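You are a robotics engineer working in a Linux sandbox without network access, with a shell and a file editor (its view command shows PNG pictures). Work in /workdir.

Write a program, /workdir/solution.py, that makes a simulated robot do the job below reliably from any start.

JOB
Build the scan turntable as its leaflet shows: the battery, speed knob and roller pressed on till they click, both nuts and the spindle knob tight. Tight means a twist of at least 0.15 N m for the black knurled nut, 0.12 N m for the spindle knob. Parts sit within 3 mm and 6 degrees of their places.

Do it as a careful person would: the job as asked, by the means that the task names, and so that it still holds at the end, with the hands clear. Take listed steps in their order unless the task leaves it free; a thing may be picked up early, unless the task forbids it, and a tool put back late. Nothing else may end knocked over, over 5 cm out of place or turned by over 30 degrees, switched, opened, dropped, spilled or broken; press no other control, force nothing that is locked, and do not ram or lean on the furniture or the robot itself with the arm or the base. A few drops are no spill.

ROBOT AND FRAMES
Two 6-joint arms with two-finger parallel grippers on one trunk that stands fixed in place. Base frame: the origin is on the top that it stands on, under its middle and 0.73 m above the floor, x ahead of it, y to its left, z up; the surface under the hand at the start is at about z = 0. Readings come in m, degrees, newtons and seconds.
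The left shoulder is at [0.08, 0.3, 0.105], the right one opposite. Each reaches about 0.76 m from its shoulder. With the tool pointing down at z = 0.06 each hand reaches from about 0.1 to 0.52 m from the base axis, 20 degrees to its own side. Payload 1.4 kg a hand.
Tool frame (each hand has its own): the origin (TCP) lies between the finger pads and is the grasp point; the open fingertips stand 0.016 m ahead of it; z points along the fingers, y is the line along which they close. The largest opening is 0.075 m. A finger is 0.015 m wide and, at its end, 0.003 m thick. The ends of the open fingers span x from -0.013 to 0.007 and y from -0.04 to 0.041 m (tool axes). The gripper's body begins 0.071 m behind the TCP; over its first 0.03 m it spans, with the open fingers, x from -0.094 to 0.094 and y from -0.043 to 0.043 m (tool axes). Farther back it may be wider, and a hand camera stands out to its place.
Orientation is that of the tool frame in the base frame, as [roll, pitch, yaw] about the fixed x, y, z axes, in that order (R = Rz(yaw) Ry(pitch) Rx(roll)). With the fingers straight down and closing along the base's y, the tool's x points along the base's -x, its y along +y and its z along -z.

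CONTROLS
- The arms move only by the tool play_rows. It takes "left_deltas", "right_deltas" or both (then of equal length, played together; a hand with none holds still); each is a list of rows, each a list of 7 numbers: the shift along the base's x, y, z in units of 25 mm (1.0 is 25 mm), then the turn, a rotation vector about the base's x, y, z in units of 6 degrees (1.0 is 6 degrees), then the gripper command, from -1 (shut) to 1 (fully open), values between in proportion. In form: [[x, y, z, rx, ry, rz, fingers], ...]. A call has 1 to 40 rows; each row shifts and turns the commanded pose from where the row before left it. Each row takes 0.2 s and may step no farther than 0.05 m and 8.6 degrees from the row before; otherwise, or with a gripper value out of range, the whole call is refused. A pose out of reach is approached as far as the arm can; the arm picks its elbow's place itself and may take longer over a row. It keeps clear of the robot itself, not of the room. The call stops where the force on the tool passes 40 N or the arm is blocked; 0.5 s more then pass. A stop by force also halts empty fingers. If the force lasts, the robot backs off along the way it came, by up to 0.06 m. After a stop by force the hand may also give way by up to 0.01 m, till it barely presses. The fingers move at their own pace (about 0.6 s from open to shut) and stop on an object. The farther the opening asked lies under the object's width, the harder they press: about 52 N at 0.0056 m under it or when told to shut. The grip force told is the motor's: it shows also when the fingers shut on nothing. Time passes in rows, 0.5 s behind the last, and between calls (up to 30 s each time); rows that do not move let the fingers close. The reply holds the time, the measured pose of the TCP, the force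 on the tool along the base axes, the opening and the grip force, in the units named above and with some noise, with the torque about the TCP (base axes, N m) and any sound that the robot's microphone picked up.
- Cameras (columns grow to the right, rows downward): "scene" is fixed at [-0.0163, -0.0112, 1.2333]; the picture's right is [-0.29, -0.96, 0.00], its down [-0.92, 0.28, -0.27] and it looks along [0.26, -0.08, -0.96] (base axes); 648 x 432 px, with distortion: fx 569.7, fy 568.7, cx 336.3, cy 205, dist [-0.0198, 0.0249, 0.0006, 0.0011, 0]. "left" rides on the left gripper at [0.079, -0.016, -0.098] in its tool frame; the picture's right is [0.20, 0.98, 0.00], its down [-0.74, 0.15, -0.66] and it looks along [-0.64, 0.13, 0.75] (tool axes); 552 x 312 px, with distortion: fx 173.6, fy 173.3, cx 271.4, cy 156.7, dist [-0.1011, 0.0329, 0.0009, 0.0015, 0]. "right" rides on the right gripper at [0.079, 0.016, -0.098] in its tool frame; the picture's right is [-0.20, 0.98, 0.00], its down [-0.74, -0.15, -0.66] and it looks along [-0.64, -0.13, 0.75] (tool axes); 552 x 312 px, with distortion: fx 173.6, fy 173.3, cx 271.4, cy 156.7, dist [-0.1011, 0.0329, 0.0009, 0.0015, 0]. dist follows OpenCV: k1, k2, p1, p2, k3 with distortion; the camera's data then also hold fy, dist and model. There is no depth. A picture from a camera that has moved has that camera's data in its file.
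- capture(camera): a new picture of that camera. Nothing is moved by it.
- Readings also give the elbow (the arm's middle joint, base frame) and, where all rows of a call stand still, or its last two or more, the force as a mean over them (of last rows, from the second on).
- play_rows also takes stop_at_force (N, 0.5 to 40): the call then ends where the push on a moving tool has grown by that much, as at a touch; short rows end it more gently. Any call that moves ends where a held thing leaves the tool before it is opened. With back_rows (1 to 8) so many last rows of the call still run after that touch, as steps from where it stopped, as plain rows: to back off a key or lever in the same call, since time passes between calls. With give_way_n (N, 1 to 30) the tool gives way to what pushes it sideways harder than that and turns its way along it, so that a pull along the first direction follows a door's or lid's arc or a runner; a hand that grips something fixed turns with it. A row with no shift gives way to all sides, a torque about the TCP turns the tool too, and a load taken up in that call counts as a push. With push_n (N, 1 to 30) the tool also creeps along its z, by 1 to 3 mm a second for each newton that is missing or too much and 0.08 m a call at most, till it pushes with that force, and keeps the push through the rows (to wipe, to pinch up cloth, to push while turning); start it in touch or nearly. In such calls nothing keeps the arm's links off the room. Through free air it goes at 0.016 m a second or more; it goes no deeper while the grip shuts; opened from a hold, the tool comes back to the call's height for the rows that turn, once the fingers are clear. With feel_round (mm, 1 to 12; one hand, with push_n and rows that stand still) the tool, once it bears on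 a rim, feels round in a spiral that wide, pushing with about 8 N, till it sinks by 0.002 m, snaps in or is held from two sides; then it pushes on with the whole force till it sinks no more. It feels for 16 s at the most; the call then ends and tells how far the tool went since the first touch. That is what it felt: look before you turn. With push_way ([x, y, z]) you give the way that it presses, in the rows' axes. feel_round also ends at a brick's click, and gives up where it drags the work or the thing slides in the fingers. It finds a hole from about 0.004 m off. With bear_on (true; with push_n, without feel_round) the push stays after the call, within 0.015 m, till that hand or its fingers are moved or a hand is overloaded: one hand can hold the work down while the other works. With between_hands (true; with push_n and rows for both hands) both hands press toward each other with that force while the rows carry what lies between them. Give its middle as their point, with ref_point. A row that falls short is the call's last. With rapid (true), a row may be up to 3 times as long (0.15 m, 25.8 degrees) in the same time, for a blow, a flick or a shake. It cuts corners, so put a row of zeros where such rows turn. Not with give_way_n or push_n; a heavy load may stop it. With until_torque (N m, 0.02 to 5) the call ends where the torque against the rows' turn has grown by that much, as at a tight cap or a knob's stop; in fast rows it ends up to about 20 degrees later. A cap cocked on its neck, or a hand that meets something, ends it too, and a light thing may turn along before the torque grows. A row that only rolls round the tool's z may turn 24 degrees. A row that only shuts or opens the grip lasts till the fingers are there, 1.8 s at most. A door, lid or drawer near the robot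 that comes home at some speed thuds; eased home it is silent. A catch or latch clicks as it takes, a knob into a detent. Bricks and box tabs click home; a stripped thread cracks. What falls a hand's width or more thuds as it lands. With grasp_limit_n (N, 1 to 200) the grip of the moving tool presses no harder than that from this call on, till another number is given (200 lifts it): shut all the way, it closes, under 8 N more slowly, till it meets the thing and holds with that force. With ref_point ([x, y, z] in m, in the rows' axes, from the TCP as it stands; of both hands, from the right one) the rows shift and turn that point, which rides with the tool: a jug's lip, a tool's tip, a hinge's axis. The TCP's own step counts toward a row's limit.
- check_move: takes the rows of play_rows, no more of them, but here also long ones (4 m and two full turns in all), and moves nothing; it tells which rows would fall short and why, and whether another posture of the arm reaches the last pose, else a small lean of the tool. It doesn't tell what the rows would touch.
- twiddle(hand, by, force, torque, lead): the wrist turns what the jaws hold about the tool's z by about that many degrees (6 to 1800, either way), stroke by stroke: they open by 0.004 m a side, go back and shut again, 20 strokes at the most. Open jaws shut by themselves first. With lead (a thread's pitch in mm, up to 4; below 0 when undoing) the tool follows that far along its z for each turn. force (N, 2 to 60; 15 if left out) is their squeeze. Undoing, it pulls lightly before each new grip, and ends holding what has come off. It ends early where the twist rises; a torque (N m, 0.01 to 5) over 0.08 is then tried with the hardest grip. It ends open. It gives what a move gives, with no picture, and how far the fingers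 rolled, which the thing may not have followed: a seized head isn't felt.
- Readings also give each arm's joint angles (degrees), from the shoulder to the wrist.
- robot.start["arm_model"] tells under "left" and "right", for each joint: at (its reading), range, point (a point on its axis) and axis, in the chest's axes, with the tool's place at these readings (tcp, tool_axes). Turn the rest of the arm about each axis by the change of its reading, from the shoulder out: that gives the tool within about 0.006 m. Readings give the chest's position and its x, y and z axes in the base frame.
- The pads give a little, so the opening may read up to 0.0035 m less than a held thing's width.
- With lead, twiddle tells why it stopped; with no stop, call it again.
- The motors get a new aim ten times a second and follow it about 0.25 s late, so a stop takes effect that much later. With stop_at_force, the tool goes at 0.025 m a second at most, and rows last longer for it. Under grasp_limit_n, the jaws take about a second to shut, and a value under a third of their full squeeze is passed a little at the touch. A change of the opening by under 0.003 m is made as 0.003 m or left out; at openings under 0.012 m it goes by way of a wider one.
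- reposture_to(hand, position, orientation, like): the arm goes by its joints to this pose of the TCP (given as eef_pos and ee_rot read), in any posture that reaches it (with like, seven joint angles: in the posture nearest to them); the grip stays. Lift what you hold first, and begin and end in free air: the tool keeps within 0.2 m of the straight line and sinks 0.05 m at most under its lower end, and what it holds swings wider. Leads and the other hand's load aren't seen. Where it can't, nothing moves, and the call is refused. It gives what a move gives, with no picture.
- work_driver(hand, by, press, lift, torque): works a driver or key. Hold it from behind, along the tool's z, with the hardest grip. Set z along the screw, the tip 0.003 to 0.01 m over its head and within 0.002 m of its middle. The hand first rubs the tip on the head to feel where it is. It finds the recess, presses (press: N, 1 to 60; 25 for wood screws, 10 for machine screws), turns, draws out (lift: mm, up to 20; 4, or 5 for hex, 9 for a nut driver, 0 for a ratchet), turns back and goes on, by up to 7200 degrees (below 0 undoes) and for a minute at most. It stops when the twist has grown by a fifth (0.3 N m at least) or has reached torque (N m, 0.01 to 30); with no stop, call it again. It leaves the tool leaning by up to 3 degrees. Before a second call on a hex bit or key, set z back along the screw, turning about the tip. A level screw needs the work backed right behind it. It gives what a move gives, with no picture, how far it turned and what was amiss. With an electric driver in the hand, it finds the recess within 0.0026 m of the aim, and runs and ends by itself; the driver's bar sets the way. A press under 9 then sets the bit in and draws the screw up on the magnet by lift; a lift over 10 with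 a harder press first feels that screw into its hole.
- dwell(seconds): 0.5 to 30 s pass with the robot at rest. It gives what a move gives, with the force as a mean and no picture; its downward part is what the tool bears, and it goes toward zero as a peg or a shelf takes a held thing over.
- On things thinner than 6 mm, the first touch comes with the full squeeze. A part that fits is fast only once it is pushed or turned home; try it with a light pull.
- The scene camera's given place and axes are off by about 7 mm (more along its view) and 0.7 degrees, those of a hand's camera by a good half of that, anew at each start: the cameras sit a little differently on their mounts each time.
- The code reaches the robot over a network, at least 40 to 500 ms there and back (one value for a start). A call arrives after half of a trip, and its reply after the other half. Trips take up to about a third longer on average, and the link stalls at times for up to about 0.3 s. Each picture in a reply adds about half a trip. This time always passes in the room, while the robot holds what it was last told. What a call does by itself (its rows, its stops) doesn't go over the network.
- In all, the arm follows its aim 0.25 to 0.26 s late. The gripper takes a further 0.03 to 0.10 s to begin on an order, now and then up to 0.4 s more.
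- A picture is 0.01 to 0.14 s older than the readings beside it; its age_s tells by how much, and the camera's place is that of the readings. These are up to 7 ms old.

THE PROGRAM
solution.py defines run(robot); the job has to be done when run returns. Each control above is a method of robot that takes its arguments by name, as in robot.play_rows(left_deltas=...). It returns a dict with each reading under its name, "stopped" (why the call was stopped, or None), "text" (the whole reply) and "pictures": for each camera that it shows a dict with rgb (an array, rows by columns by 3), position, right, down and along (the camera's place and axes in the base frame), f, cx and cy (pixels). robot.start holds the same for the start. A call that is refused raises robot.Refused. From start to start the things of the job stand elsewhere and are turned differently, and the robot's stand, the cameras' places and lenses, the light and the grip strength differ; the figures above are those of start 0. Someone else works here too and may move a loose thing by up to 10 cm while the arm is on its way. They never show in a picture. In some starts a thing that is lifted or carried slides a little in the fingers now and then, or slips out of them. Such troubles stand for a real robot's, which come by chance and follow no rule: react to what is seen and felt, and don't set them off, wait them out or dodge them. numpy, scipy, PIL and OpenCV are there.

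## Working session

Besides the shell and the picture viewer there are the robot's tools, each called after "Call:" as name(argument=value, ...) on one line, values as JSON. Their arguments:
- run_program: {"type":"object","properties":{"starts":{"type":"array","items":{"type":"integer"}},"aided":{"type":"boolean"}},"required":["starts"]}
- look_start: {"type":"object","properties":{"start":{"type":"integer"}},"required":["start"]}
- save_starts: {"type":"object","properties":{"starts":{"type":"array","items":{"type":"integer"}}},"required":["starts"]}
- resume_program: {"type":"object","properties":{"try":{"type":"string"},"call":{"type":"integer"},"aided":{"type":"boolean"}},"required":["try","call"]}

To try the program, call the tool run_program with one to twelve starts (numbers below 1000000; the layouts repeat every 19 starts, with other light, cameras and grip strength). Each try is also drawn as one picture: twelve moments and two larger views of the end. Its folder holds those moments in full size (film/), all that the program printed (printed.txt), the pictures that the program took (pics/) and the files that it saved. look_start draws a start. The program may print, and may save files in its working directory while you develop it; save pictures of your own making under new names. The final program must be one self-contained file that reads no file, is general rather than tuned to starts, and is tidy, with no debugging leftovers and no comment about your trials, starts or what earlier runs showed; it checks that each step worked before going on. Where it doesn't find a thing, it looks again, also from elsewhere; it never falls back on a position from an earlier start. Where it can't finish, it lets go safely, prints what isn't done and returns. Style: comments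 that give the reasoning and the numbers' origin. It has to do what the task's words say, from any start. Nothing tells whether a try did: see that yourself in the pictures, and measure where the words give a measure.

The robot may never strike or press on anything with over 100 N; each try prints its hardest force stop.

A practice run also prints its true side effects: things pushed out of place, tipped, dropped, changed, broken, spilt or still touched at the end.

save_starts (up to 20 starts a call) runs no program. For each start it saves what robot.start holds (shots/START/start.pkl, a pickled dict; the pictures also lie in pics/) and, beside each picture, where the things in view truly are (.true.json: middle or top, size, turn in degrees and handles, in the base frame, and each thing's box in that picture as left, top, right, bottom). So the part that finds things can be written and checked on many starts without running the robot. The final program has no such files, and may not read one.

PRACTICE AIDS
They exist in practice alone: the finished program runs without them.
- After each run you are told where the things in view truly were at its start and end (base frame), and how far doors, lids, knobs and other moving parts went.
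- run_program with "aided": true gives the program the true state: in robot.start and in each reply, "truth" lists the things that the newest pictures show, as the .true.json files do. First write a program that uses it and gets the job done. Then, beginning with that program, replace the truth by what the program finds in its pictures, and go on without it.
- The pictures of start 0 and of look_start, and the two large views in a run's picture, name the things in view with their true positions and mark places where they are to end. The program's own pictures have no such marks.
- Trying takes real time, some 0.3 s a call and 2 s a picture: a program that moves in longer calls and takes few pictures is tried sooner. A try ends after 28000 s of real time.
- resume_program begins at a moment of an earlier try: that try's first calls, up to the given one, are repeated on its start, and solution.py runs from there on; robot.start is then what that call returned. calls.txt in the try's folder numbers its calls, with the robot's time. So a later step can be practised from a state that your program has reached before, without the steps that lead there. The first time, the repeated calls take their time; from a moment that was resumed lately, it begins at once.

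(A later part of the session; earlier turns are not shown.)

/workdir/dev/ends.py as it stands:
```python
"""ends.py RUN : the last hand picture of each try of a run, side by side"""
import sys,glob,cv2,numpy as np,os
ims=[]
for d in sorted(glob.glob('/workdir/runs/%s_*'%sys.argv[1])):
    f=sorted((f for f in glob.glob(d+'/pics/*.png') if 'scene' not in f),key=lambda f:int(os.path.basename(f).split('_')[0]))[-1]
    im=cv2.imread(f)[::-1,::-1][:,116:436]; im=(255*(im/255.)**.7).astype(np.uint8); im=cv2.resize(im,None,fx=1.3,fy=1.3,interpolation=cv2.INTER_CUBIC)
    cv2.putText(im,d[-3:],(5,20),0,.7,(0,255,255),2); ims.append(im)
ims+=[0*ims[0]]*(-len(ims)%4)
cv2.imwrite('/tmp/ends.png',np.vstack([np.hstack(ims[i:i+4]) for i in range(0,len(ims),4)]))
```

Call:
run_program(starts=[457,458,459,460,461,462,463,464,465,466,467,468], aided=false)

```text
start 457: the program ran to its end; ended at 2359 s after 913 calls; force stops 0; side effects: none; picture: runs/062_start457/film.png
truly, at the start (base frame, m): turntable base middle [0.4, -0.063, 0.048], turned -93.0 degrees; speed controller middle [0.37, 0.174, 0.016], turned -123.0 degrees; can motor middle [0.271, 0.282, 0.02], turned -177.0 degrees; idler wheel middle [0.495, 0.321, 0.006], turned -9.0 degrees; drum wheel middle [0.152, -0.034, 0.011], turned 179.0 degrees; ball post middle [0.262, -0.161, 0.026], turned 161.0 degrees; ball post middle [0.17, -0.173, 0.026], turned 39.0 degrees; ball post middle [0.259, -0.406, 0.026], turned -108.0 degrees; motor bridge middle [0.25, 0.059, 0.005], turned -99.0 degrees; scan platter middle [0.447, -0.305, 0.011], turned -89.0 degrees; marker peg middle [0.19, -0.113, 0.022], turned -154.0 degrees; marker peg middle [0.521, -0.105, 0.022], turned -133.0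 degrees; marker peg middle [0.207, -0.217, 0.022], turned -118.0 degrees; battery pack middle [0.488, 0.148, 0.01], turned -135.0 degrees; speed knob middle [0.266, 0.172, 0.008], turned -125.0 degrees; drive roller middle [0.284, 0.123, 0.007], turned -73.0 degrees
truly, at the end (base frame, m): turntable base middle [0.4, -0.064, 0.048], turned -93.0 degrees; speed controller middle [0.369, 0.025, 0.03], turned 87.0 degrees; can motor middle [0.401, -0.035, 0.034], turned -149.0 degrees; idler wheel middle [0.4, -0.066, 0.05], turned -27.0 degrees; drum wheel middle [0.398, -0.116, 0.055], turned 177.0 degrees; ball post middle [0.396, -0.164, 0.04], turned 113.0 degrees; ball post middle [0.357, -0.091, 0.04], turned 126.0 degrees; ball post middle [0.44, -0.094, 0.04], turned -21.0 degrees; motor bridge middle [0.401, -0.036, 0.063], turned -93.0 degrees; scan platter middle [0.397, -0.116, 0.077], turned -92.0 degrees; marker peg middle [0.357, -0.091, 0.094], turned -142.0 degrees; marker peg middle [0.439, -0.093, 0.094], turned -150.0 degrees; marker peg middle [0.396, -0.164, 0.094], turned 135.0 degrees; battery pack middle [0.442, 0.022, 0.024], turned 87.0 degrees; speed knob middle [0.369, 0.025, 0.043], turned 7.0 degrees; black knurled nut middle [0.444, -0.037, 0.076], turned 17.0 degrees

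start 458: the program ran to its end; ended at 2011 s after 882 calls; force stops 0; side effects: none; picture: runs/062_start458/film.png
truly, at the start (base frame, m): turntable base middle [0.407, -0.095, 0.048], turned -90.0 degrees; speed controller middle [0.336, 0.227, 0.016], turned 17.0 degrees; can motor middle [0.51, -0.185, 0.02], turned -131.0 degrees; idler wheel middle [0.564, 0.163, 0.006], turned -167.0 degrees; drum wheel middle [0.421, 0.149, 0.011], turned -90.0 degrees; ball post middle [0.32, 0.079, 0.026], turned -107.0 degrees; ball post middle [0.52, -0.414, 0.026], turned -52.0 degrees; ball post middle [0.191, -0.306, 0.026], turned 132.0 degrees; motor bridge middle [0.142, 0.015, 0.005], turned -13.0 degrees; scan platter middle [0.446, -0.308, 0.011], turned -85.0 degrees; marker peg middle [0.293, -0.233, 0.022], turned -22.0 degrees; marker peg middle [0.37, 0.067, 0.022], turned 81.0 degrees; marker peg middle [0.294, -0.174, 0.022], turned 53.0 degrees; battery pack middle [0.636, 0.218, 0.01], turned 94.0 degrees; speed knob middle [0.199, 0.002, 0.008], turned -26.0 degrees; drive roller middle [0.202, -0.068, 0.007], turned -123.0 degrees
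truly, at the end (base frame, m): turntable base middle [0.407, -0.096, 0.048], turned -90.0 degrees; speed controller middle [0.372, -0.008, 0.03], turned -90.0 degrees; can motor middle [0.407, -0.067, 0.034], turned -86.0 degrees; idler wheel middle [0.407, -0.097, 0.05], turned 178.0 degrees; ball post middle [0.365, -0.124, 0.04], turned -48.0 degrees; motor bridge middle [0.406, -0.067, 0.063], turned -90.0 degrees; scan platter middle [0.407, -0.147, 0.077], turned -90.0 degrees; marker peg middle [0.366, -0.123, 0.094], turned 83.0 degrees; marker peg middle [0.407, -0.195, 0.094], turned 51.0 degrees; marker peg middle [0.448, -0.123, 0.094], turned 129.0 degrees; battery pack middle [0.444, -0.008, 0.024], turned 90.0 degrees; speed knob middle [0.372, -0.008, 0.043], turned -41.0 degrees; drive roller middle [0.407, -0.067, 0.05], turned -168.0 degrees; black knurled nut middle [0.45, -0.067, 0.076], turned 119.0 degrees; black knurled nut middle [0.364, -0.067, 0.076], turned 146.0 degrees; spindle knob middle [0.407, -0.148, 0.097], turned 92.0 degrees

start 459: the program ran to its end; ended at 2030 s after 881 calls; force stops 0; side effects: none; picture: runs/062_start459/film.png
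truly, at the start (base frame, m): turntable base middle [0.355, -0.084, 0.048], turned -92.0 degrees; speed controller middle [0.102, -0.038, 0.016], turned -68.0 degrees; can motor middle [0.188, 0.021, 0.02], turned -149.0 degrees; idler wheel middle [0.437, 0.181, 0.006], turned 63.0 degrees; drum wheel middle [0.187, 0.217, 0.011], turned 169.0 degrees; ball post middle [0.161, -0.404, 0.026], turned 99.0 degrees; ball post middle [0.244, 0.007, 0.026], turned 56.0 degrees; ball post middle [0.228, -0.195, 0.026], turned -5.0 degrees; motor bridge middle [0.456, 0.273, 0.005], turned -48.0 degrees; scan platter middle [0.406, -0.376, 0.011], turned -87.0 degrees; marker peg middle [0.409, -0.241, 0.022], turned -24.0 degrees; marker peg middle [0.265, -0.453, 0.022], turned -73.0 degrees; battery pack middle [0.326, 0.128, 0.01], turned -161.0 degrees; speed knob middle [0.172, -0.203, 0.008], turned -141.0 degrees; drive roller middle [0.134, 0.156, 0.007], turned 87.0 degrees; black knurled nut middle [0.269, 0.074, 0.008], turned -20.0 degrees
truly, at the end (base frame, m): turntable base middle [0.354, -0.084, 0.048], turned -92.0 degrees; speed controller middle [0.322, 0.005, 0.03], turned -92.0 degrees; idler wheel middle [0.354, -0.085, 0.05], turned 46.0 degrees; drum wheel middle [0.352, -0.136, 0.055], turned 137.0 degrees; ball post middle [0.312, -0.111, 0.04], turned -53.0 degrees; ball post middle [0.351, -0.184, 0.04], turned 25.0 degrees; ball post middle [0.395, -0.113, 0.04], turned -37.0 degrees; motor bridge middle [0.354, -0.055, 0.063], turned -91.0 degrees; scan platter middle [0.352, -0.135, 0.077], turned -92.0 degrees; marker peg middle [0.351, -0.183, 0.094], turned 137.0 degrees; marker peg middle [0.395, -0.113, 0.094], turned -41.0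 degrees; marker peg middle [0.312, -0.11, 0.094], turned 29.0 degrees; battery pack middle [0.394, 0.003, 0.024], turned 88.0 degrees; speed knob middle [0.322, 0.005, 0.043], turned -156.0 degrees; black knurled nut middle [0.397, -0.056, 0.076], turned -53.0 degrees; black knurled nut middle [0.311, -0.053, 0.076], turned -32.0 degrees
Trying anew: the motor is not where it was seen.

start 460: the program ran to its end; ended at 2129 s after 948 calls; force stops 0; side effects: none; picture: runs/062_start460/film.png
truly, at the start (base frame, m): turntable base middle [0.407, -0.045, 0.048], turned -90.0 degrees; speed controller middle [0.297, 0.291, 0.016], turned 103.0 degrees; can motor middle [0.305, -0.152, 0.02], turned -147.0 degrees; idler wheel middle [0.535, 0.243, 0.006], turned -38.0 degrees; drum wheel middle [0.377, 0.129, 0.011], turned 12.0 degrees; ball post middle [0.472, -0.354, 0.026], turned 89.0 degrees; ball post middle [0.139, -0.302, 0.026], turned 163.0 degrees; motor bridge middle [0.15, 0.05, 0.005], turned -70.0 degrees; scan platter middle [0.586, -0.337, 0.011], turned 91.0 degrees; marker peg middle [0.265, -0.075, 0.022], turned -26.0 degrees; marker peg middle [0.466, -0.394, 0.022], turned 132.0 degrees; marker peg middle [0.252, 0.057, 0.022], turned 55.0 degrees; battery pack middle [0.438, 0.292, 0.01], turned -19.0 degrees; speed knob middle [0.463, 0.136, 0.008], turned 121.0 degrees; drive roller middle [0.227, 0.197, 0.007], turned 142.0 degrees; black knurled nut middle [0.504, -0.118, 0.008], turned -15.0 degrees
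truly, at the end (base frame, m): turntable base middle [0.407, -0.045, 0.048], turned -90.0 degrees; speed controller middle [0.373, 0.042, 0.03], turned 90.0 degrees; idler wheel middle [0.406, -0.047, 0.05], turned -128.0 degrees; drum wheel middle [0.407, -0.097, 0.055], turned 11.0 degrees; ball post middle [0.407, -0.145, 0.04], turned 134.0 degrees; ball post middle [0.365, -0.073, 0.04], turned -43.0 degrees; ball post middle [0.448, -0.073, 0.04], turned -48.0 degrees; motor bridge middle [0.406, -0.016, 0.063], turned 90.0 degrees; scan platter middle [0.407, -0.098, 0.077], turned 149.0 degrees; marker peg middle [0.365, -0.073, 0.094], turned -27.0 degrees; marker peg middle [0.449, -0.074, 0.094], turned 118.0 degrees; marker peg middle [0.406, -0.145, 0.094], turned 23.0 degrees; battery pack middle [0.445, 0.043, 0.024], turned -90.0 degrees; speed knob middle [0.373, 0.042, 0.043], turned 30.0 degrees; black knurled nut middle [0.45, -0.016, 0.076], turned -35.0 degrees; black knurled nut middle [0.364, -0.016, 0.076], turned -159.0 degrees
Trying anew: the battery is not where it was seen.

start 461: the program ran to its end; ended at 2166 s after 943 calls; force stops 0; side effects: none; picture: runs/062_start461/film.png
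truly, at the start (base frame, m): turntable base middle [0.407, -0.045, 0.048], turned -90.0 degrees; speed controller middle [0.135, 0.088, 0.016], turned -122.0 degrees; can motor middle [0.562, 0.263, 0.02], turned 62.0 degrees; idler wheel middle [0.111, 0.176, 0.006], turned 120.0 degrees; drum wheel middle [0.47, 0.299, 0.011], turned 84.0 degrees; ball post middle [0.503, -0.354, 0.026], turned 107.0 degrees; ball post middle [0.131, -0.163, 0.026], turned 23.0 degrees; ball post middle [0.287, -0.409, 0.026], turned -159.0 degrees; motor bridge middle [0.426, 0.144, 0.005], turned 104.0 degrees; scan platter middle [0.453, -0.258, 0.011], turned 0.0 degrees; marker peg middle [0.192, -0.109, 0.022], turned 37.0 degrees; marker peg middle [0.381, -0.414, 0.022], turned -42.0 degrees; battery pack middle [0.324, 0.326, 0.01], turned 18.0 degrees; speed knob middle [0.134, -0.014, 0.008], turned 86.0 degrees; drive roller middle [0.24, -0.113, 0.007], turned 139.0 degrees; black knurled nut middle [0.289, -0.117, 0.008], turned -160.0 degrees
truly, at the end (base frame, m): turntable base middle [0.406, -0.046, 0.048], turned -90.0 degrees; speed controller middle [0.372, 0.043, 0.03], turned -89.0 degrees; idler wheel middle [0.406, -0.047, 0.05], turned 75.0 degrees; drum wheel middle [0.406, -0.097, 0.055], turned 83.0 degrees; ball post middle [0.447, -0.073, 0.04], turned -164.0 degrees; ball post middle [0.364, -0.074, 0.04], turned 98.0 degrees; ball post middle [0.406, -0.146, 0.04], turned 81.0 degrees; motor bridge middle [0.406, -0.017, 0.063], turned 90.0 degrees; scan platter middle [0.406, -0.097, 0.077], turned 30.0 degrees; marker peg middle [0.364, -0.073, 0.094], turned 52.0 degrees; marker peg middle [0.406, -0.145, 0.094], turned -17.0 degrees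; marker peg middle [0.447, -0.073, 0.094], turned 35.0 degrees; battery pack middle [0.444, 0.042, 0.024], turned -90.0 degrees; speed knob middle [0.372, 0.043, 0.043], turned 116.0 degrees; black knurled nut middle [0.449, -0.017, 0.076], turned -118.0 degrees; black knurled nut middle [0.363, -0.017, 0.076], turned -57.0 degrees

start 462: the program ran to its end; ended at 2496 s after 960 calls; force stops 0; side effects: none; picture: runs/062_start462/film.png
truly, at the start (base frame, m): turntable base middle [0.403, 0.0, 0.048], turned 88.0 degrees; speed controller middle [0.441, 0.404, 0.016], turned 6.0 degrees; can motor middle [0.154, 0.257, 0.02], turned 60.0 degrees; idler wheel middle [0.554, 0.297, 0.006], turned 159.0 degrees; drum wheel middle [0.286, 0.197, 0.011], turned 113.0 degrees; ball post middle [0.24, -0.298, 0.026], turned -13.0 degrees; ball post middle [0.097, -0.099, 0.026], turned -116.0 degrees; ball post middle [0.441, -0.324, 0.026], turned -159.0 degrees; motor bridge middle [0.434, 0.257, 0.005], turned 109.0 degrees; scan platter middle [0.453, -0.21, 0.011], turned -89.0 degrees; marker peg middle [0.512, -0.093, 0.022], turned 46.0 degrees; marker peg middle [0.315, -0.338, 0.022], turned 68.0 degrees; marker peg middle [0.281, -0.1, 0.022], turned -125.0 degrees; battery pack middle [0.243, 0.069, 0.01], turned -23.0 degrees; speed knob middle [0.333, 0.339, 0.008], turned 68.0 degrees; drive roller middle [0.196, -0.053, 0.007], turned -143.0 degrees
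truly, at the end (base frame, m): turntable base middle [0.403, 0.0, 0.048], turned 88.0 degrees; speed controller middle [0.435, -0.09, 0.03], turned -92.0 degrees; can motor middle [0.403, -0.029, 0.034], turned 147.0 degrees; motor bridge middle [0.402, -0.03, 0.063], turned 88.0 degrees; scan platter middle [0.405, 0.052, 0.077], turned -31.0 degrees; marker peg middle [0.446, 0.027, 0.094], turned 59.0 degrees; marker peg middle [0.364, 0.029, 0.094], turned 66.0 degrees; marker peg middle [0.406, 0.1, 0.094], turned -66.0 degrees; battery pack middle [0.362, -0.087, 0.024], turned -91.0 degrees; speed knob middle [0.435, -0.09, 0.043], turned 82.0 degrees; black knurled nut middle [0.445, -0.031, 0.076], turned 146.0 degrees; black knurled nut middle [0.359, -0.028, 0.076], turned -46.0 degrees; spindle knob middle [0.405, 0.052, 0.097], turned 35.0 degrees; depth camera plug middle [-0.136, -0.629, 0.063], turned -174.0 degrees; small desktop computer middle [-0.19, -0.685, 0.028], turned -174.0 degrees; depth camera lead middle [-0.012, -0.593, 0.039]
Trying anew: the marker peg is not where it was seen.

start 463: the program ran to its end; ended at 2245 s after 900 calls; force stops 0; side effects: none; picture: runs/062_start463/film.png
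truly, at the start (base frame, m): turntable base middle [0.407, -0.059, 0.048], turned -74.0 degrees; speed controller middle [0.235, 0.144, 0.016], turned -118.0 degrees; can motor middle [0.148, 0.178, 0.02], turned -154.0 degrees; idler wheel middle [0.563, 0.253, 0.006], turned 146.0 degrees; drum wheel middle [0.467, 0.168, 0.011], turned -75.0 degrees; ball post middle [0.219, -0.101, 0.026], turned 97.0 degrees; ball post middle [0.402, -0.418, 0.026], turned 155.0 degrees; ball post middle [0.377, -0.255, 0.026], turned 178.0 degrees; motor bridge middle [0.299, 0.304, 0.005], turned 149.0 degrees; scan platter middle [0.467, -0.275, 0.011], turned -90.0 degrees; marker peg middle [0.468, -0.371, 0.022], turned -177.0 degrees; marker peg middle [0.183, -0.35, 0.022], turned -140.0 degrees; marker peg middle [0.255, -0.239, 0.022], turned -49.0 degrees; battery pack middle [0.313, 0.211, 0.01], turned 3.0 degrees; speed knob middle [0.193, -0.038, 0.008], turned -47.0 degrees; drive roller middle [0.197, 0.209, 0.007], turned 137.0 degrees
truly, at the end (base frame, m): turntable base middle [0.407, -0.06, 0.048], turned -74.0 degrees; speed controller middle [0.35, 0.015, 0.03], turned -74.0 degrees; can motor middle [0.399, -0.032, 0.034], turned -168.0 degrees; idler wheel middle [0.407, -0.061, 0.05], turned 88.0 degrees; drum wheel middle [0.421, -0.11, 0.055], turned -59.0 degrees; ball post middle [0.434, -0.155, 0.04], turned -112.0 degrees; ball post middle [0.374, -0.098, 0.04], turned -175.0 degrees; ball post middle [0.454, -0.075, 0.04], turned 178.0 degrees; motor bridge middle [0.398, -0.032, 0.063], turned -73.0 degrees; scan platter middle [0.421, -0.109, 0.077], turned -73.0 degrees; marker peg middle [0.454, -0.075, 0.094], turned -100.0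 degrees; marker peg middle [0.435, -0.155, 0.094], turned 177.0 degrees; marker peg middle [0.375, -0.098, 0.094], turned 147.0 degrees; battery pack middle [0.419, 0.035, 0.024], turned -74.0 degrees; speed knob middle [0.35, 0.015, 0.043], turned -34.0 degrees; black knurled nut middle [0.358, -0.043, 0.076], turned -67.0 degrees
Trying anew: the motor is not where it was seen.

start 464: the program ran to its end; ended at 2144 s after 865 calls; force stops 0; side effects: none; picture: runs/062_start464/film.png
truly, at the start (base frame, m): turntable base middle [0.44, -0.065, 0.048], turned -90.0 degrees; speed controller middle [0.329, 0.174, 0.016], turned 8.0 degrees; can motor middle [0.303, 0.304, 0.02], turned 13.0 degrees; idler wheel middle [0.481, 0.264, 0.006], turned -87.0 degrees; drum wheel middle [0.415, 0.116, 0.011], turned 40.0 degrees; ball post middle [0.269, -0.454, 0.026], turned -42.0 degrees; ball post middle [0.147, -0.25, 0.026], turned -76.0 degrees; ball post middle [0.308, -0.042, 0.026], turned -175.0 degrees; motor bridge middle [0.128, -0.11, 0.005], turned -177.0 degrees; scan platter middle [0.443, -0.274, 0.011], turned -88.0 degrees; marker peg middle [0.256, -0.056, 0.022], turned -170.0 degrees; marker peg middle [0.231, -0.206, 0.022], turned -110.0 degrees; marker peg middle [0.308, -0.191, 0.022], turned 95.0 degrees; battery pack middle [0.296, 0.238, 0.01], turned 3.0 degrees; speed knob middle [0.251, 0.117, 0.008], turned 179.0 degrees; drive roller middle [0.245, -0.016, 0.007], turned -75.0 degrees
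truly, at the end (base frame, m): turntable base middle [0.438, -0.065, 0.048], turned -90.0 degrees; speed controller middle [0.404, 0.022, 0.03], turned -90.0 degrees; can motor middle [0.438, -0.036, 0.034], turned -2.0 degrees; idler wheel middle [0.438, -0.067, 0.05], turned -117.0 degrees; ball post middle [0.48, -0.093, 0.04], turned 109.0 degrees; motor bridge middle [0.439, -0.036, 0.063], turned 90.0 degrees; scan platter middle [0.438, -0.118, 0.077], turned -89.0 degrees; marker peg middle [0.479, -0.093, 0.094], turned 175.0 degrees; marker peg middle [0.438, -0.166, 0.094], turned 116.0 degrees; marker peg middle [0.396, -0.094, 0.094], turned -56.0 degrees; battery pack middle [0.476, 0.023, 0.024], turned 90.0 degrees; speed knob middle [0.404, 0.022, 0.043], turned 164.0 degrees; drive roller middle [0.438, -0.036, 0.05], turned -118.0 degrees; black knurled nut middle [0.481, -0.036, 0.076], turned 16.0 degrees; black knurled nut middle [0.395, -0.036, 0.076], turned 115.0 degrees; spindle knob middle [0.438, -0.117, 0.097], turned -148.0 degrees

start 465: the program ran to its end; ended at 2360 s after 977 calls; force stops 0; side effects: none; picture: runs/062_start465/film.png
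truly, at the start (base frame, m): turntable base middle [0.403, 0.002, 0.048], turned -85.0 degrees; speed controller middle [0.208, -0.048, 0.016], turned 179.0 degrees; can motor middle [0.499, -0.216, 0.02], turned 121.0 degrees; idler wheel middle [0.554, 0.24, 0.006], turned -143.0 degrees; drum wheel middle [0.386, 0.26, 0.011], turned -90.0 degrees; ball post middle [0.407, -0.392, 0.026], turned 79.0 degrees; ball post middle [0.434, -0.263, 0.026], turned 2.0 degrees; ball post middle [0.211, -0.304, 0.026], turned 22.0 degrees; motor bridge middle [0.243, 0.261, 0.005], turned 72.0 degrees; scan platter middle [0.548, -0.351, 0.011], turned 158.0 degrees; marker peg middle [0.389, -0.174, 0.022], turned 114.0 degrees; marker peg middle [0.219, -0.233, 0.022], turned 169.0 degrees; battery pack middle [0.178, 0.045, 0.01], turned 94.0 degrees; speed knob middle [0.488, 0.252, 0.008], turned 72.0 degrees; drive roller middle [0.139, 0.124, 0.007], turned 48.0 degrees; black knurled nut middle [0.262, 0.099, 0.008], turned 86.0 degrees
truly, at the end (base frame, m): turntable base middle [0.403, 0.002, 0.048], turned -85.0 degrees; speed controller middle [0.361, 0.087, 0.03], turned 95.0 degrees; can motor middle [0.401, 0.031, 0.034], turned 171.0 degrees; idler wheel middle [0.403, 0.0, 0.05], turned -153.0 degrees; drum wheel middle [0.407, -0.05, 0.055], turned -86.0 degrees; ball post middle [0.446, -0.023, 0.04], turned 159.0 degrees; ball post middle [0.411, -0.097, 0.04], turned -174.0 degrees; ball post middle [0.364, -0.029, 0.04], turned -139.0 degrees; motor bridge middle [0.399, 0.031, 0.063], turned 95.0 degrees; scan platter middle [0.407, -0.05, 0.077], turned 155.0 degrees; marker peg middle [0.446, -0.022, 0.094], turned 105.0 degrees; marker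 peg middle [0.412, -0.098, 0.094], turned 54.0 degrees; marker peg middle [0.364, -0.03, 0.094], turned 138.0 degrees; battery pack middle [0.433, 0.093, 0.024], turned 94.0 degrees; speed knob middle [0.361, 0.087, 0.043], turned -13.0 degrees; black knurled nut middle [0.357, 0.027, 0.076], turned 61.0 degrees
Trying anew: the spindle knob is not where it was seen.

start 466: the program ran to its end; ended at 2244 s after 888 calls; force stops 0; side effects: none; picture: runs/062_start466/film.png
truly, at the start (base frame, m): turntable base middle [0.407, -0.095, 0.048], turned -90.0 degrees; speed controller middle [0.613, 0.206, 0.016], turned 68.0 degrees; can motor middle [0.45, 0.082, 0.02], turned 118.0 degrees; idler wheel middle [0.382, 0.165, 0.006], turned 105.0 degrees; drum wheel middle [0.09, 0.109, 0.011], turned -166.0 degrees; ball post middle [0.285, -0.124, 0.026], turned -21.0 degrees; ball post middle [0.144, -0.293, 0.026], turned -128.0 degrees; ball post middle [0.449, -0.255, 0.026], turned 160.0 degrees; motor bridge middle [0.507, 0.303, 0.005], turned 99.0 degrees; scan platter middle [0.521, -0.399, 0.011], turned 11.0 degrees; marker peg middle [0.276, -0.165, 0.022], turned -60.0 degrees; marker peg middle [0.248, -0.037, 0.022], turned -36.0 degrees; battery pack middle [0.322, 0.081, 0.01], turned 55.0 degrees; speed knob middle [0.142, -0.196, 0.008], turned 11.0 degrees; drive roller middle [0.258, -0.211, 0.007], turned 113.0 degrees; black knurled nut middle [0.263, 0.216, 0.008], turned -78.0 degrees
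truly, at the end (base frame, m): turntable base middle [0.408, -0.095, 0.048], turned -90.0 degrees; speed controller middle [0.374, -0.007, 0.03], turned -90.0 degrees; idler wheel middle [0.408, -0.097, 0.05], turned 135.0 degrees; drum wheel middle [0.408, -0.148, 0.055], turned 150.0 degrees; ball post middle [0.408, -0.195, 0.04], turned 113.0 degrees; ball post middle [0.367, -0.123, 0.04], turned 37.0 degrees; ball post middle [0.45, -0.124, 0.04], turned 146.0 degrees; motor bridge middle [0.407, -0.067, 0.063], turned 90.0 degrees; scan platter middle [0.408, -0.147, 0.077], turned 29.0 degrees; marker peg middle [0.367, -0.122, 0.094], turned -60.0 degrees; marker peg middle [0.45, -0.124, 0.094], turned -52.0 degrees; marker peg middle [0.407, -0.195, 0.094], turned 124.0 degrees; battery pack middle [0.446, -0.007, 0.024], turned 90.0 degrees; speed knob middle [0.374, -0.007, 0.043], turned -18.0 degrees; black knurled nut middle [0.451, -0.066, 0.076], turned -142.0 degrees; black knurled nut middle [0.365, -0.066, 0.076], turned 63.0 degrees

start 467: the program ran to its end; ended at 2575 s after 947 calls; force stops 0; side effects: none; picture: runs/062_start467/film.png
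truly, at the start (base frame, m): turntable base middle [0.407, -0.045, 0.048], turned -90.0 degrees; speed controller middle [0.426, 0.158, 0.016], turned -93.0 degrees; can motor middle [0.358, 0.196, 0.02], turned 146.0 degrees; idler wheel middle [0.522, 0.318, 0.006], turned 29.0 degrees; drum wheel middle [0.391, 0.326, 0.011], turned -58.0 degrees; ball post middle [0.314, -0.409, 0.026], turned 8.0 degrees; ball post middle [0.211, -0.34, 0.026], turned 118.0 degrees; ball post middle [0.193, -0.289, 0.026], turned 11.0 degrees; motor bridge middle [0.103, 0.084, 0.005], turned 176.0 degrees; scan platter middle [0.478, -0.349, 0.011], turned -69.0 degrees; marker peg middle [0.502, -0.15, 0.022], turned -179.0 degrees; marker peg middle [0.137, -0.219, 0.022], turned 45.0 degrees; marker peg middle [0.51, -0.202, 0.022], turned -42.0 degrees; battery pack middle [0.269, 0.283, 0.01], turned -86.0 degrees; speed knob middle [0.117, -0.042, 0.008], turned -55.0 degrees; drive roller middle [0.225, 0.05, 0.007], turned -14.0 degrees
truly, at the end (base frame, m): turntable base middle [0.407, -0.046, 0.048], turned -90.0 degrees; speed controller middle [0.372, 0.042, 0.03], turned -90.0 degrees; can motor middle [0.407, -0.017, 0.034], turned 13.0 degrees; idler wheel middle [0.407, -0.047, 0.05], turned -76.0 degrees; drum wheel middle [0.407, -0.098, 0.055], turned -163.0 degrees; ball post middle [0.448, -0.074, 0.04], turned 84.0 degrees; ball post middle [0.366, -0.074, 0.04], turned 102.0 degrees; motor bridge middle [0.406, -0.017, 0.063], turned 90.0 degrees; scan platter middle [0.407, -0.097, 0.077], turned -88.0 degrees; marker peg middle [0.365, -0.075, 0.094], turned -163.0 degrees; marker peg middle [0.408, -0.145, 0.094], turned -74.0 degrees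; marker peg middle [0.447, -0.072, 0.094], turned -55.0 degrees; battery pack middle [0.445, 0.042, 0.024], turned 91.0 degrees; speed knob middle [0.372, 0.042, 0.043], turned -40.0 degrees; black knurled nut middle [0.45, -0.017, 0.076], turned -143.0 degrees; black knurled nut middle [0.364, -0.017, 0.076], turned -31.0 degrees
Trying anew: the battery is not where it was seen.

start 468: the program ran to its end; ended at 2218 s after 961 calls; force stops 0; side effects: none; picture: runs/062_start468/film.png
truly, at the start (base frame, m): turntable base middle [0.396, -0.008, 0.048], turned -88.0 degrees; speed controller middle [0.488, 0.322, 0.016], turned 72.0 degrees; can motor middle [0.274, -0.019, 0.02], turned 1.0 degrees; idler wheel middle [0.398, 0.408, 0.006], turned 79.0 degrees; drum wheel middle [0.17, 0.075, 0.011], turned -25.0 degrees; ball post middle [0.199, -0.256, 0.026], turned 163.0 degrees; ball post middle [0.22, -0.088, 0.026], turned -120.0 degrees; ball post middle [0.157, -0.205, 0.026], turned -11.0 degrees; motor bridge middle [0.271, 0.342, 0.005], turned 155.0 degrees; scan platter middle [0.467, -0.225, 0.011], turned -90.0 degrees; marker peg middle [0.18, -0.164, 0.022], turned 115.0 degrees; marker peg middle [0.226, -0.011, 0.022], turned -87.0 degrees; marker peg middle [0.331, -0.355, 0.022], turned 169.0 degrees; battery pack middle [0.409, 0.274, 0.01], turned 82.0 degrees; speed knob middle [0.26, 0.219, 0.008], turned -170.0 degrees; drive roller middle [0.295, -0.09, 0.007], turned 44.0 degrees
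truly, at the end (base frame, m): turntable base middle [0.396, -0.008, 0.048], turned -88.0 degrees; speed controller middle [0.359, 0.078, 0.03], turned -88.0 degrees; can motor middle [0.396, 0.021, 0.034], turned -44.0 degrees; idler wheel middle [0.396, -0.01, 0.05], turned -38.0 degrees; drum wheel middle [0.398, -0.06, 0.055], turned -36.0 degrees; ball post middle [0.439, -0.035, 0.04], turned 90.0 degrees; ball post middle [0.4, -0.107, 0.04], turned -148.0 degrees; motor bridge middle [0.394, 0.021, 0.063], turned 93.0 degrees; scan platter middle [0.398, -0.06, 0.077], turned -87.0 degrees; marker peg middle [0.401, -0.107, 0.094], turned -35.0 degrees; marker peg middle [0.438, -0.033, 0.094], turned -99.0 degrees; marker peg middle [0.355, -0.038, 0.094], turned -99.0 degrees; battery pack middle [0.431, 0.081, 0.024], turned 92.0 degrees; speed knob middle [0.359, 0.078, 0.043], turned -47.0 degrees; black knurled nut middle [0.352, 0.02, 0.076], turned 1.0 degrees; black knurled nut middle [0.438, 0.022, 0.076], turned 4.0 degrees
Trying anew: the motor is not where it was seen.
Trying anew: the motor is not where it was seen.
Trying anew: no grip takes the nut to its place.
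```

```bash
cat > /tmp/e062.txt <<'EOF'
457 base 400 -64 -93; controller 369 25 30 87; motor 401 -35 34; idler 400 -66 50; drum 398 -116 55; post 396 -164 40; post 357 -91 40; post 440 -94 40; bridge 401 -36 63 -93; platter 397 -116 77 -92; peg 357 -91 94; peg 439 -93 94; peg 396 -164 94; battery 442 22 24 87; speed 369 25 43; nut 444 -37 76
458 base 407 -96 -90; controller 372 -8 30 -90; motor 407 -67 34; idler 407 -97 50; post 365 -124 40; bridge 406 -67 63 -90; platter 407 -147 77 -90; peg 366 -123 94; peg 407 -195 94; peg 448 -123 94; battery 444 -8 24 90; speed 372 -8 43; roller 407 -67 50; nut 450 -67 76; nut 364 -67 76; spindle 407 -148 97
459 base 354 -84 -92; controller 322 5 30 -92; idler 354 -85 50; drum 352 -136 55; post 312 -111 40; post 351 -184 40; post 395 -113 40; bridge 354 -55 63 -91; platter 352 -135 77 -92; peg 351 -183 94; peg 395 -113 94; peg 312 -110 94; battery 394 3 24 88; speed 322 5 43; nut 397 -56 76; nut 311 -53 76
460 base 407 -45 -90; controller 373 42 30 90; idler 406 -47 50; drum 407 -97 55; post 407 -145 40; post 365 -73 40; post 448 -73 40; bridge 406 -16 63 90; platter 407 -98 77 149; peg 365 -73 94; peg 449 -74 94; peg 406 -145 94; battery 445 43 24 -90; speed 373 42 43; nut 450 -16 76; nut 364 -16 76
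461 base 406 -46 -90; controller 372 43 30 -89; idler 406 -47 50; drum 406 -97 55; post 447 -73 40; post 364 -74 40; post 406 -146 40; bridge 406 -17 63 90; platter 406 -97 77 30; peg 364 -73 94; peg 406 -145 94; peg 447 -73 94; battery 444 42 24 -90; speed 372 43 43; nut 449 -17 76; nut 363 -17 76
462 base 403 0 88; controller 435 -90 30 -92; motor 403 -29 34; bridge 402 -30 63 88; platter 405 52 77 -31; peg 446 27 94; peg 364 29 94; peg 406 100 94; battery 362 -87 24 -91; speed 435 -90 43; nut 445 -31 76; nut 359 -28 76; spindle 405 52 97
463 base 407 -60 -74; controller 350 15 30 -74; motor 399 -32 34; idler 407 -61 50; drum 421 -110 55; post 434 -155 40; post 374 -98 40; post 454 -75 40; bridge 398 -32 63 -73; platter 421 -109 77 -73; peg 454 -75 94; peg 435 -155 94; peg 375 -98 94; battery 419 35 24 -74; speed 350 15 43; nut 358 -43 76
464 base 438 -65 -90; controller 404 22 30 -90; motor 438 -36 34; idler 438 -67 50; post 480 -93 40; bridge 439 -36 63 90; platter 438 -118 77 -89; peg 479 -93 94; peg 438 -166 94; peg 396 -94 94; battery 476 23 24 90; speed 404 22 43; roller 438 -36 50; nut 481 -36 76; nut 395 -36 76; spindle 438 -117 97
465 base 403 2 -85; controller 361 87 30 95; motor 401 31 34; idler 403 0 50; drum 407 -50 55; post 446 -23 40; post 411 -97 40; post 364 -29 40; bridge 399 31 63 95; platter 407 -50 77 155; peg 446 -22 94; peg 412 -98 94; peg 364 -30 94; battery 433 93 24 94; speed 361 87 43; nut 357 27 76
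466 base 408 -95 -90; controller 374 -7 30 -90; idler 408 -97 50; drum 408 -148 55; post 408 -195 40; post 367 -123 40; post 450 -124 40; bridge 407 -67 63 90; platter 408 -147 77 29; peg 367 -122 94; peg 450 -124 94; peg 407 -195 94; battery 446 -7 24 90; speed 374 -7 43; nut 451 -66 76; nut 365 -66 76
467 base 407 -46 -90; controller 372 42 30 -90; motor 407 -17 34; idler 407 -47 50; drum 407 -98 55; post 448 -74 40; post 366 -74 40; bridge 406 -17 63 90; platter 407 -97 77 -88; peg 365 -75 94; peg 408 -145 94; peg 447 -72 94; battery 445 42 24 91; speed 372 42 43; nut 450 -17 76; nut 364 -17 76
468 base 396 -8 -88; controller 359 78 30 -88; motor 396 21 34; idler 396 -10 50; drum 398 -60 55; post 439 -35 40; post 400 -107 40; bridge 394 21 63 93; platter 398 -60 77 -87; peg 401 -107 94; peg 438 -33 94; peg 355 -38 94; battery 431 81 24 92; speed 359 78 43; nut 352 20 76; nut 438 22 76
EOF
cd /workdir; python -B /tmp/meas.py /tmp/e062.txt | tail -12; cd dev; python ends.py 062; cd ..; python -B - <<'EOF'
from PIL import Image, ImageDraw
import glob
W=Image.new('RGB',(4*420,3*300))
for i,s in enumerate(range(457,469)):
    im=Image.open(f'runs/062_start{s}/film.png').crop((20,600,620,1000)).resize((420,280))
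    W.paste(im,(i%4*420,i//4*300+20)); ImageDraw.Draw(W).text((i%4*420+4,i//4*300+4),str(s))
W.save('/tmp/ends_scene.png')
EOF
ls runs/062_start457/film; cmp solution.py runs/062_start468/solution.py && echo same
```

```text
457 listed 15 worst xy 1.9 mm (speed) z 0 turn 1.0
458 listed 15 worst xy 1.2 mm (bridge) z 0 turn 0
459 listed 15 worst xy 1.2 mm (bridge) z 0 turn 1.0
460 listed 15 worst xy 1.9 mm (speed) z 0 turn 1.0
461 listed 15 worst xy 1.2 mm (post) z 0 turn 1.0
462 listed 12 worst xy 1.6 mm (peg) z 0 turn 1.0
463 listed 15 worst xy 1.5 mm (post) z 0 turn 1.0
464 listed 15 worst xy 1.9 mm (speed) z 0 turn 1.0
465 listed 15 worst xy 1.5 mm (bridge) z 0 turn 1.0
466 listed 15 worst xy 1.9 mm (bridge) z 0 turn 1.0
467 listed 15 worst xy 2.5 mm (peg) z 0 turn 2.0
468 listed 15 worst xy 1.8 mm (peg) z 0 turn 1.0
00_0s.png
01_70s.png
02_197s.png
03_330s.png
04_555s.png
05_704s.png
06_1045s.png
07_1383s.png
08_1713s.png
09_1863s.png
10_2188s.png
11_2359s.png
same
```

View /tmp/ends.png

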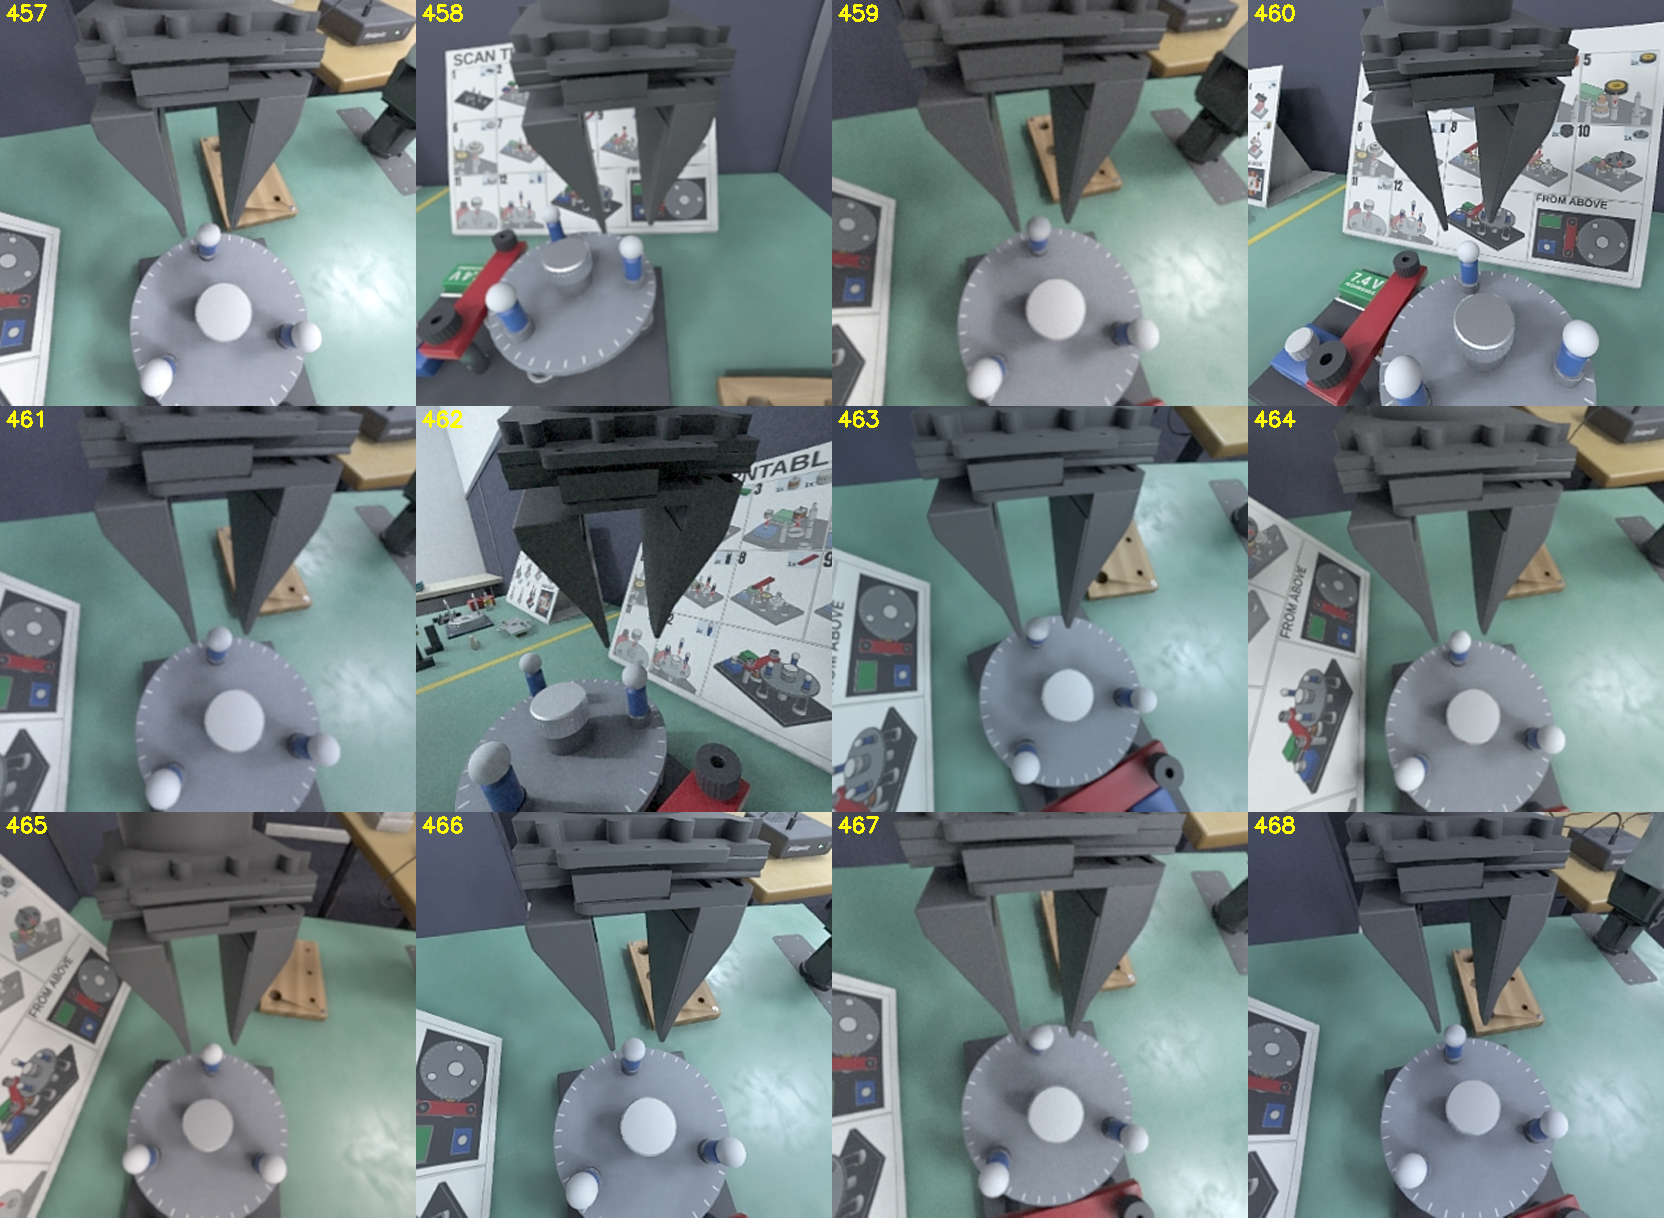

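View /tmp/ends_scene.png

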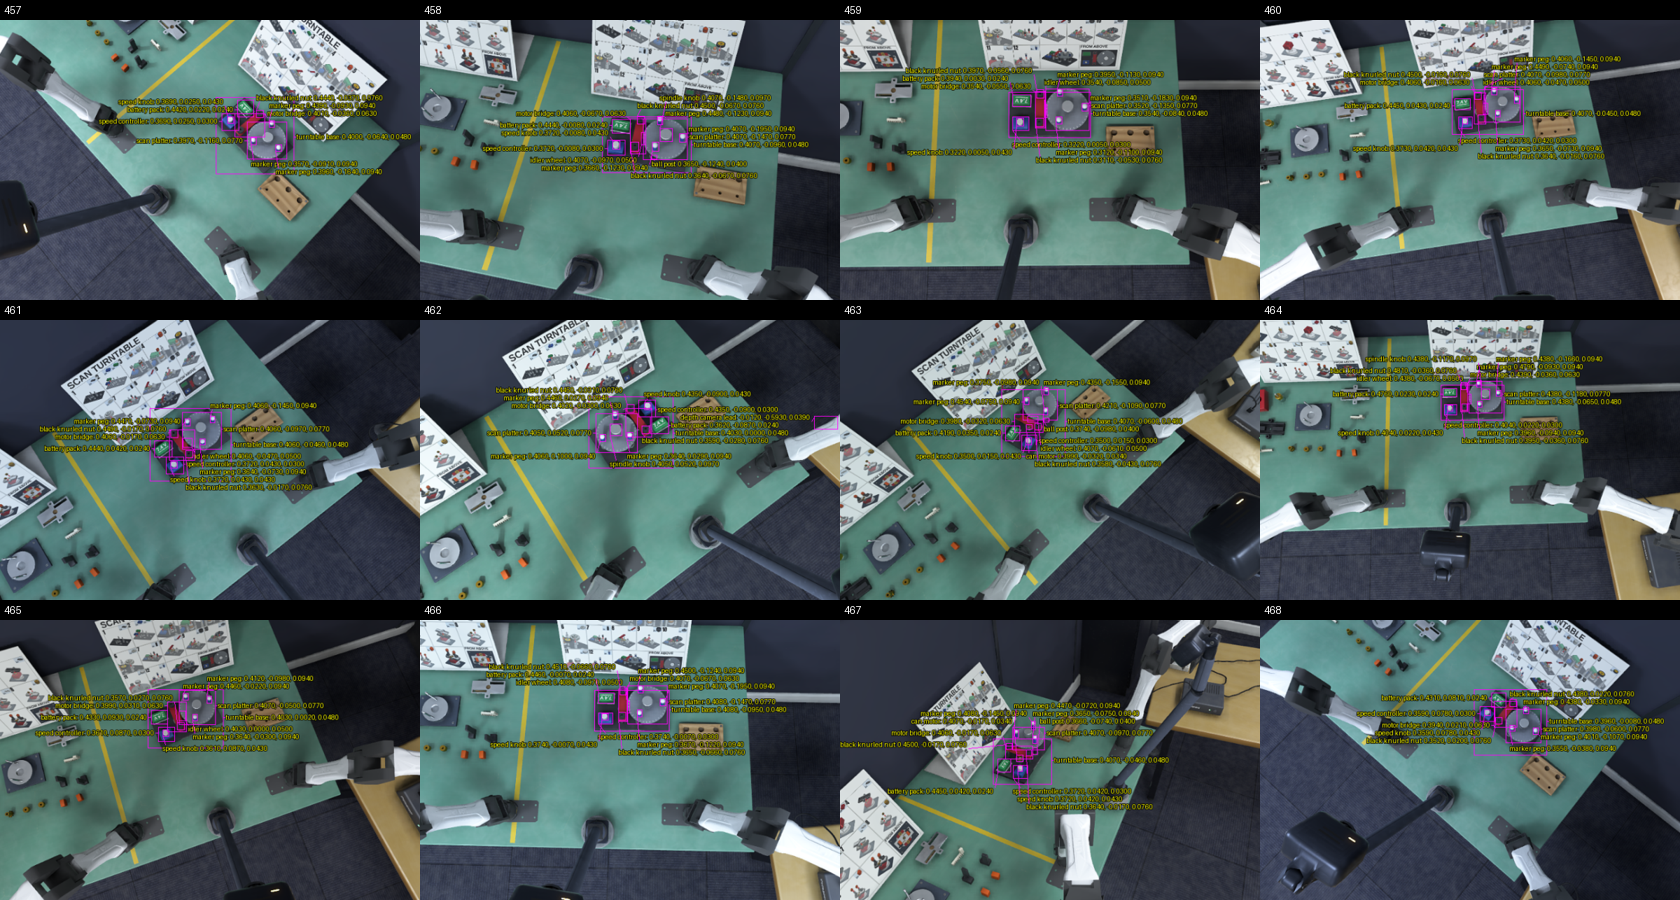

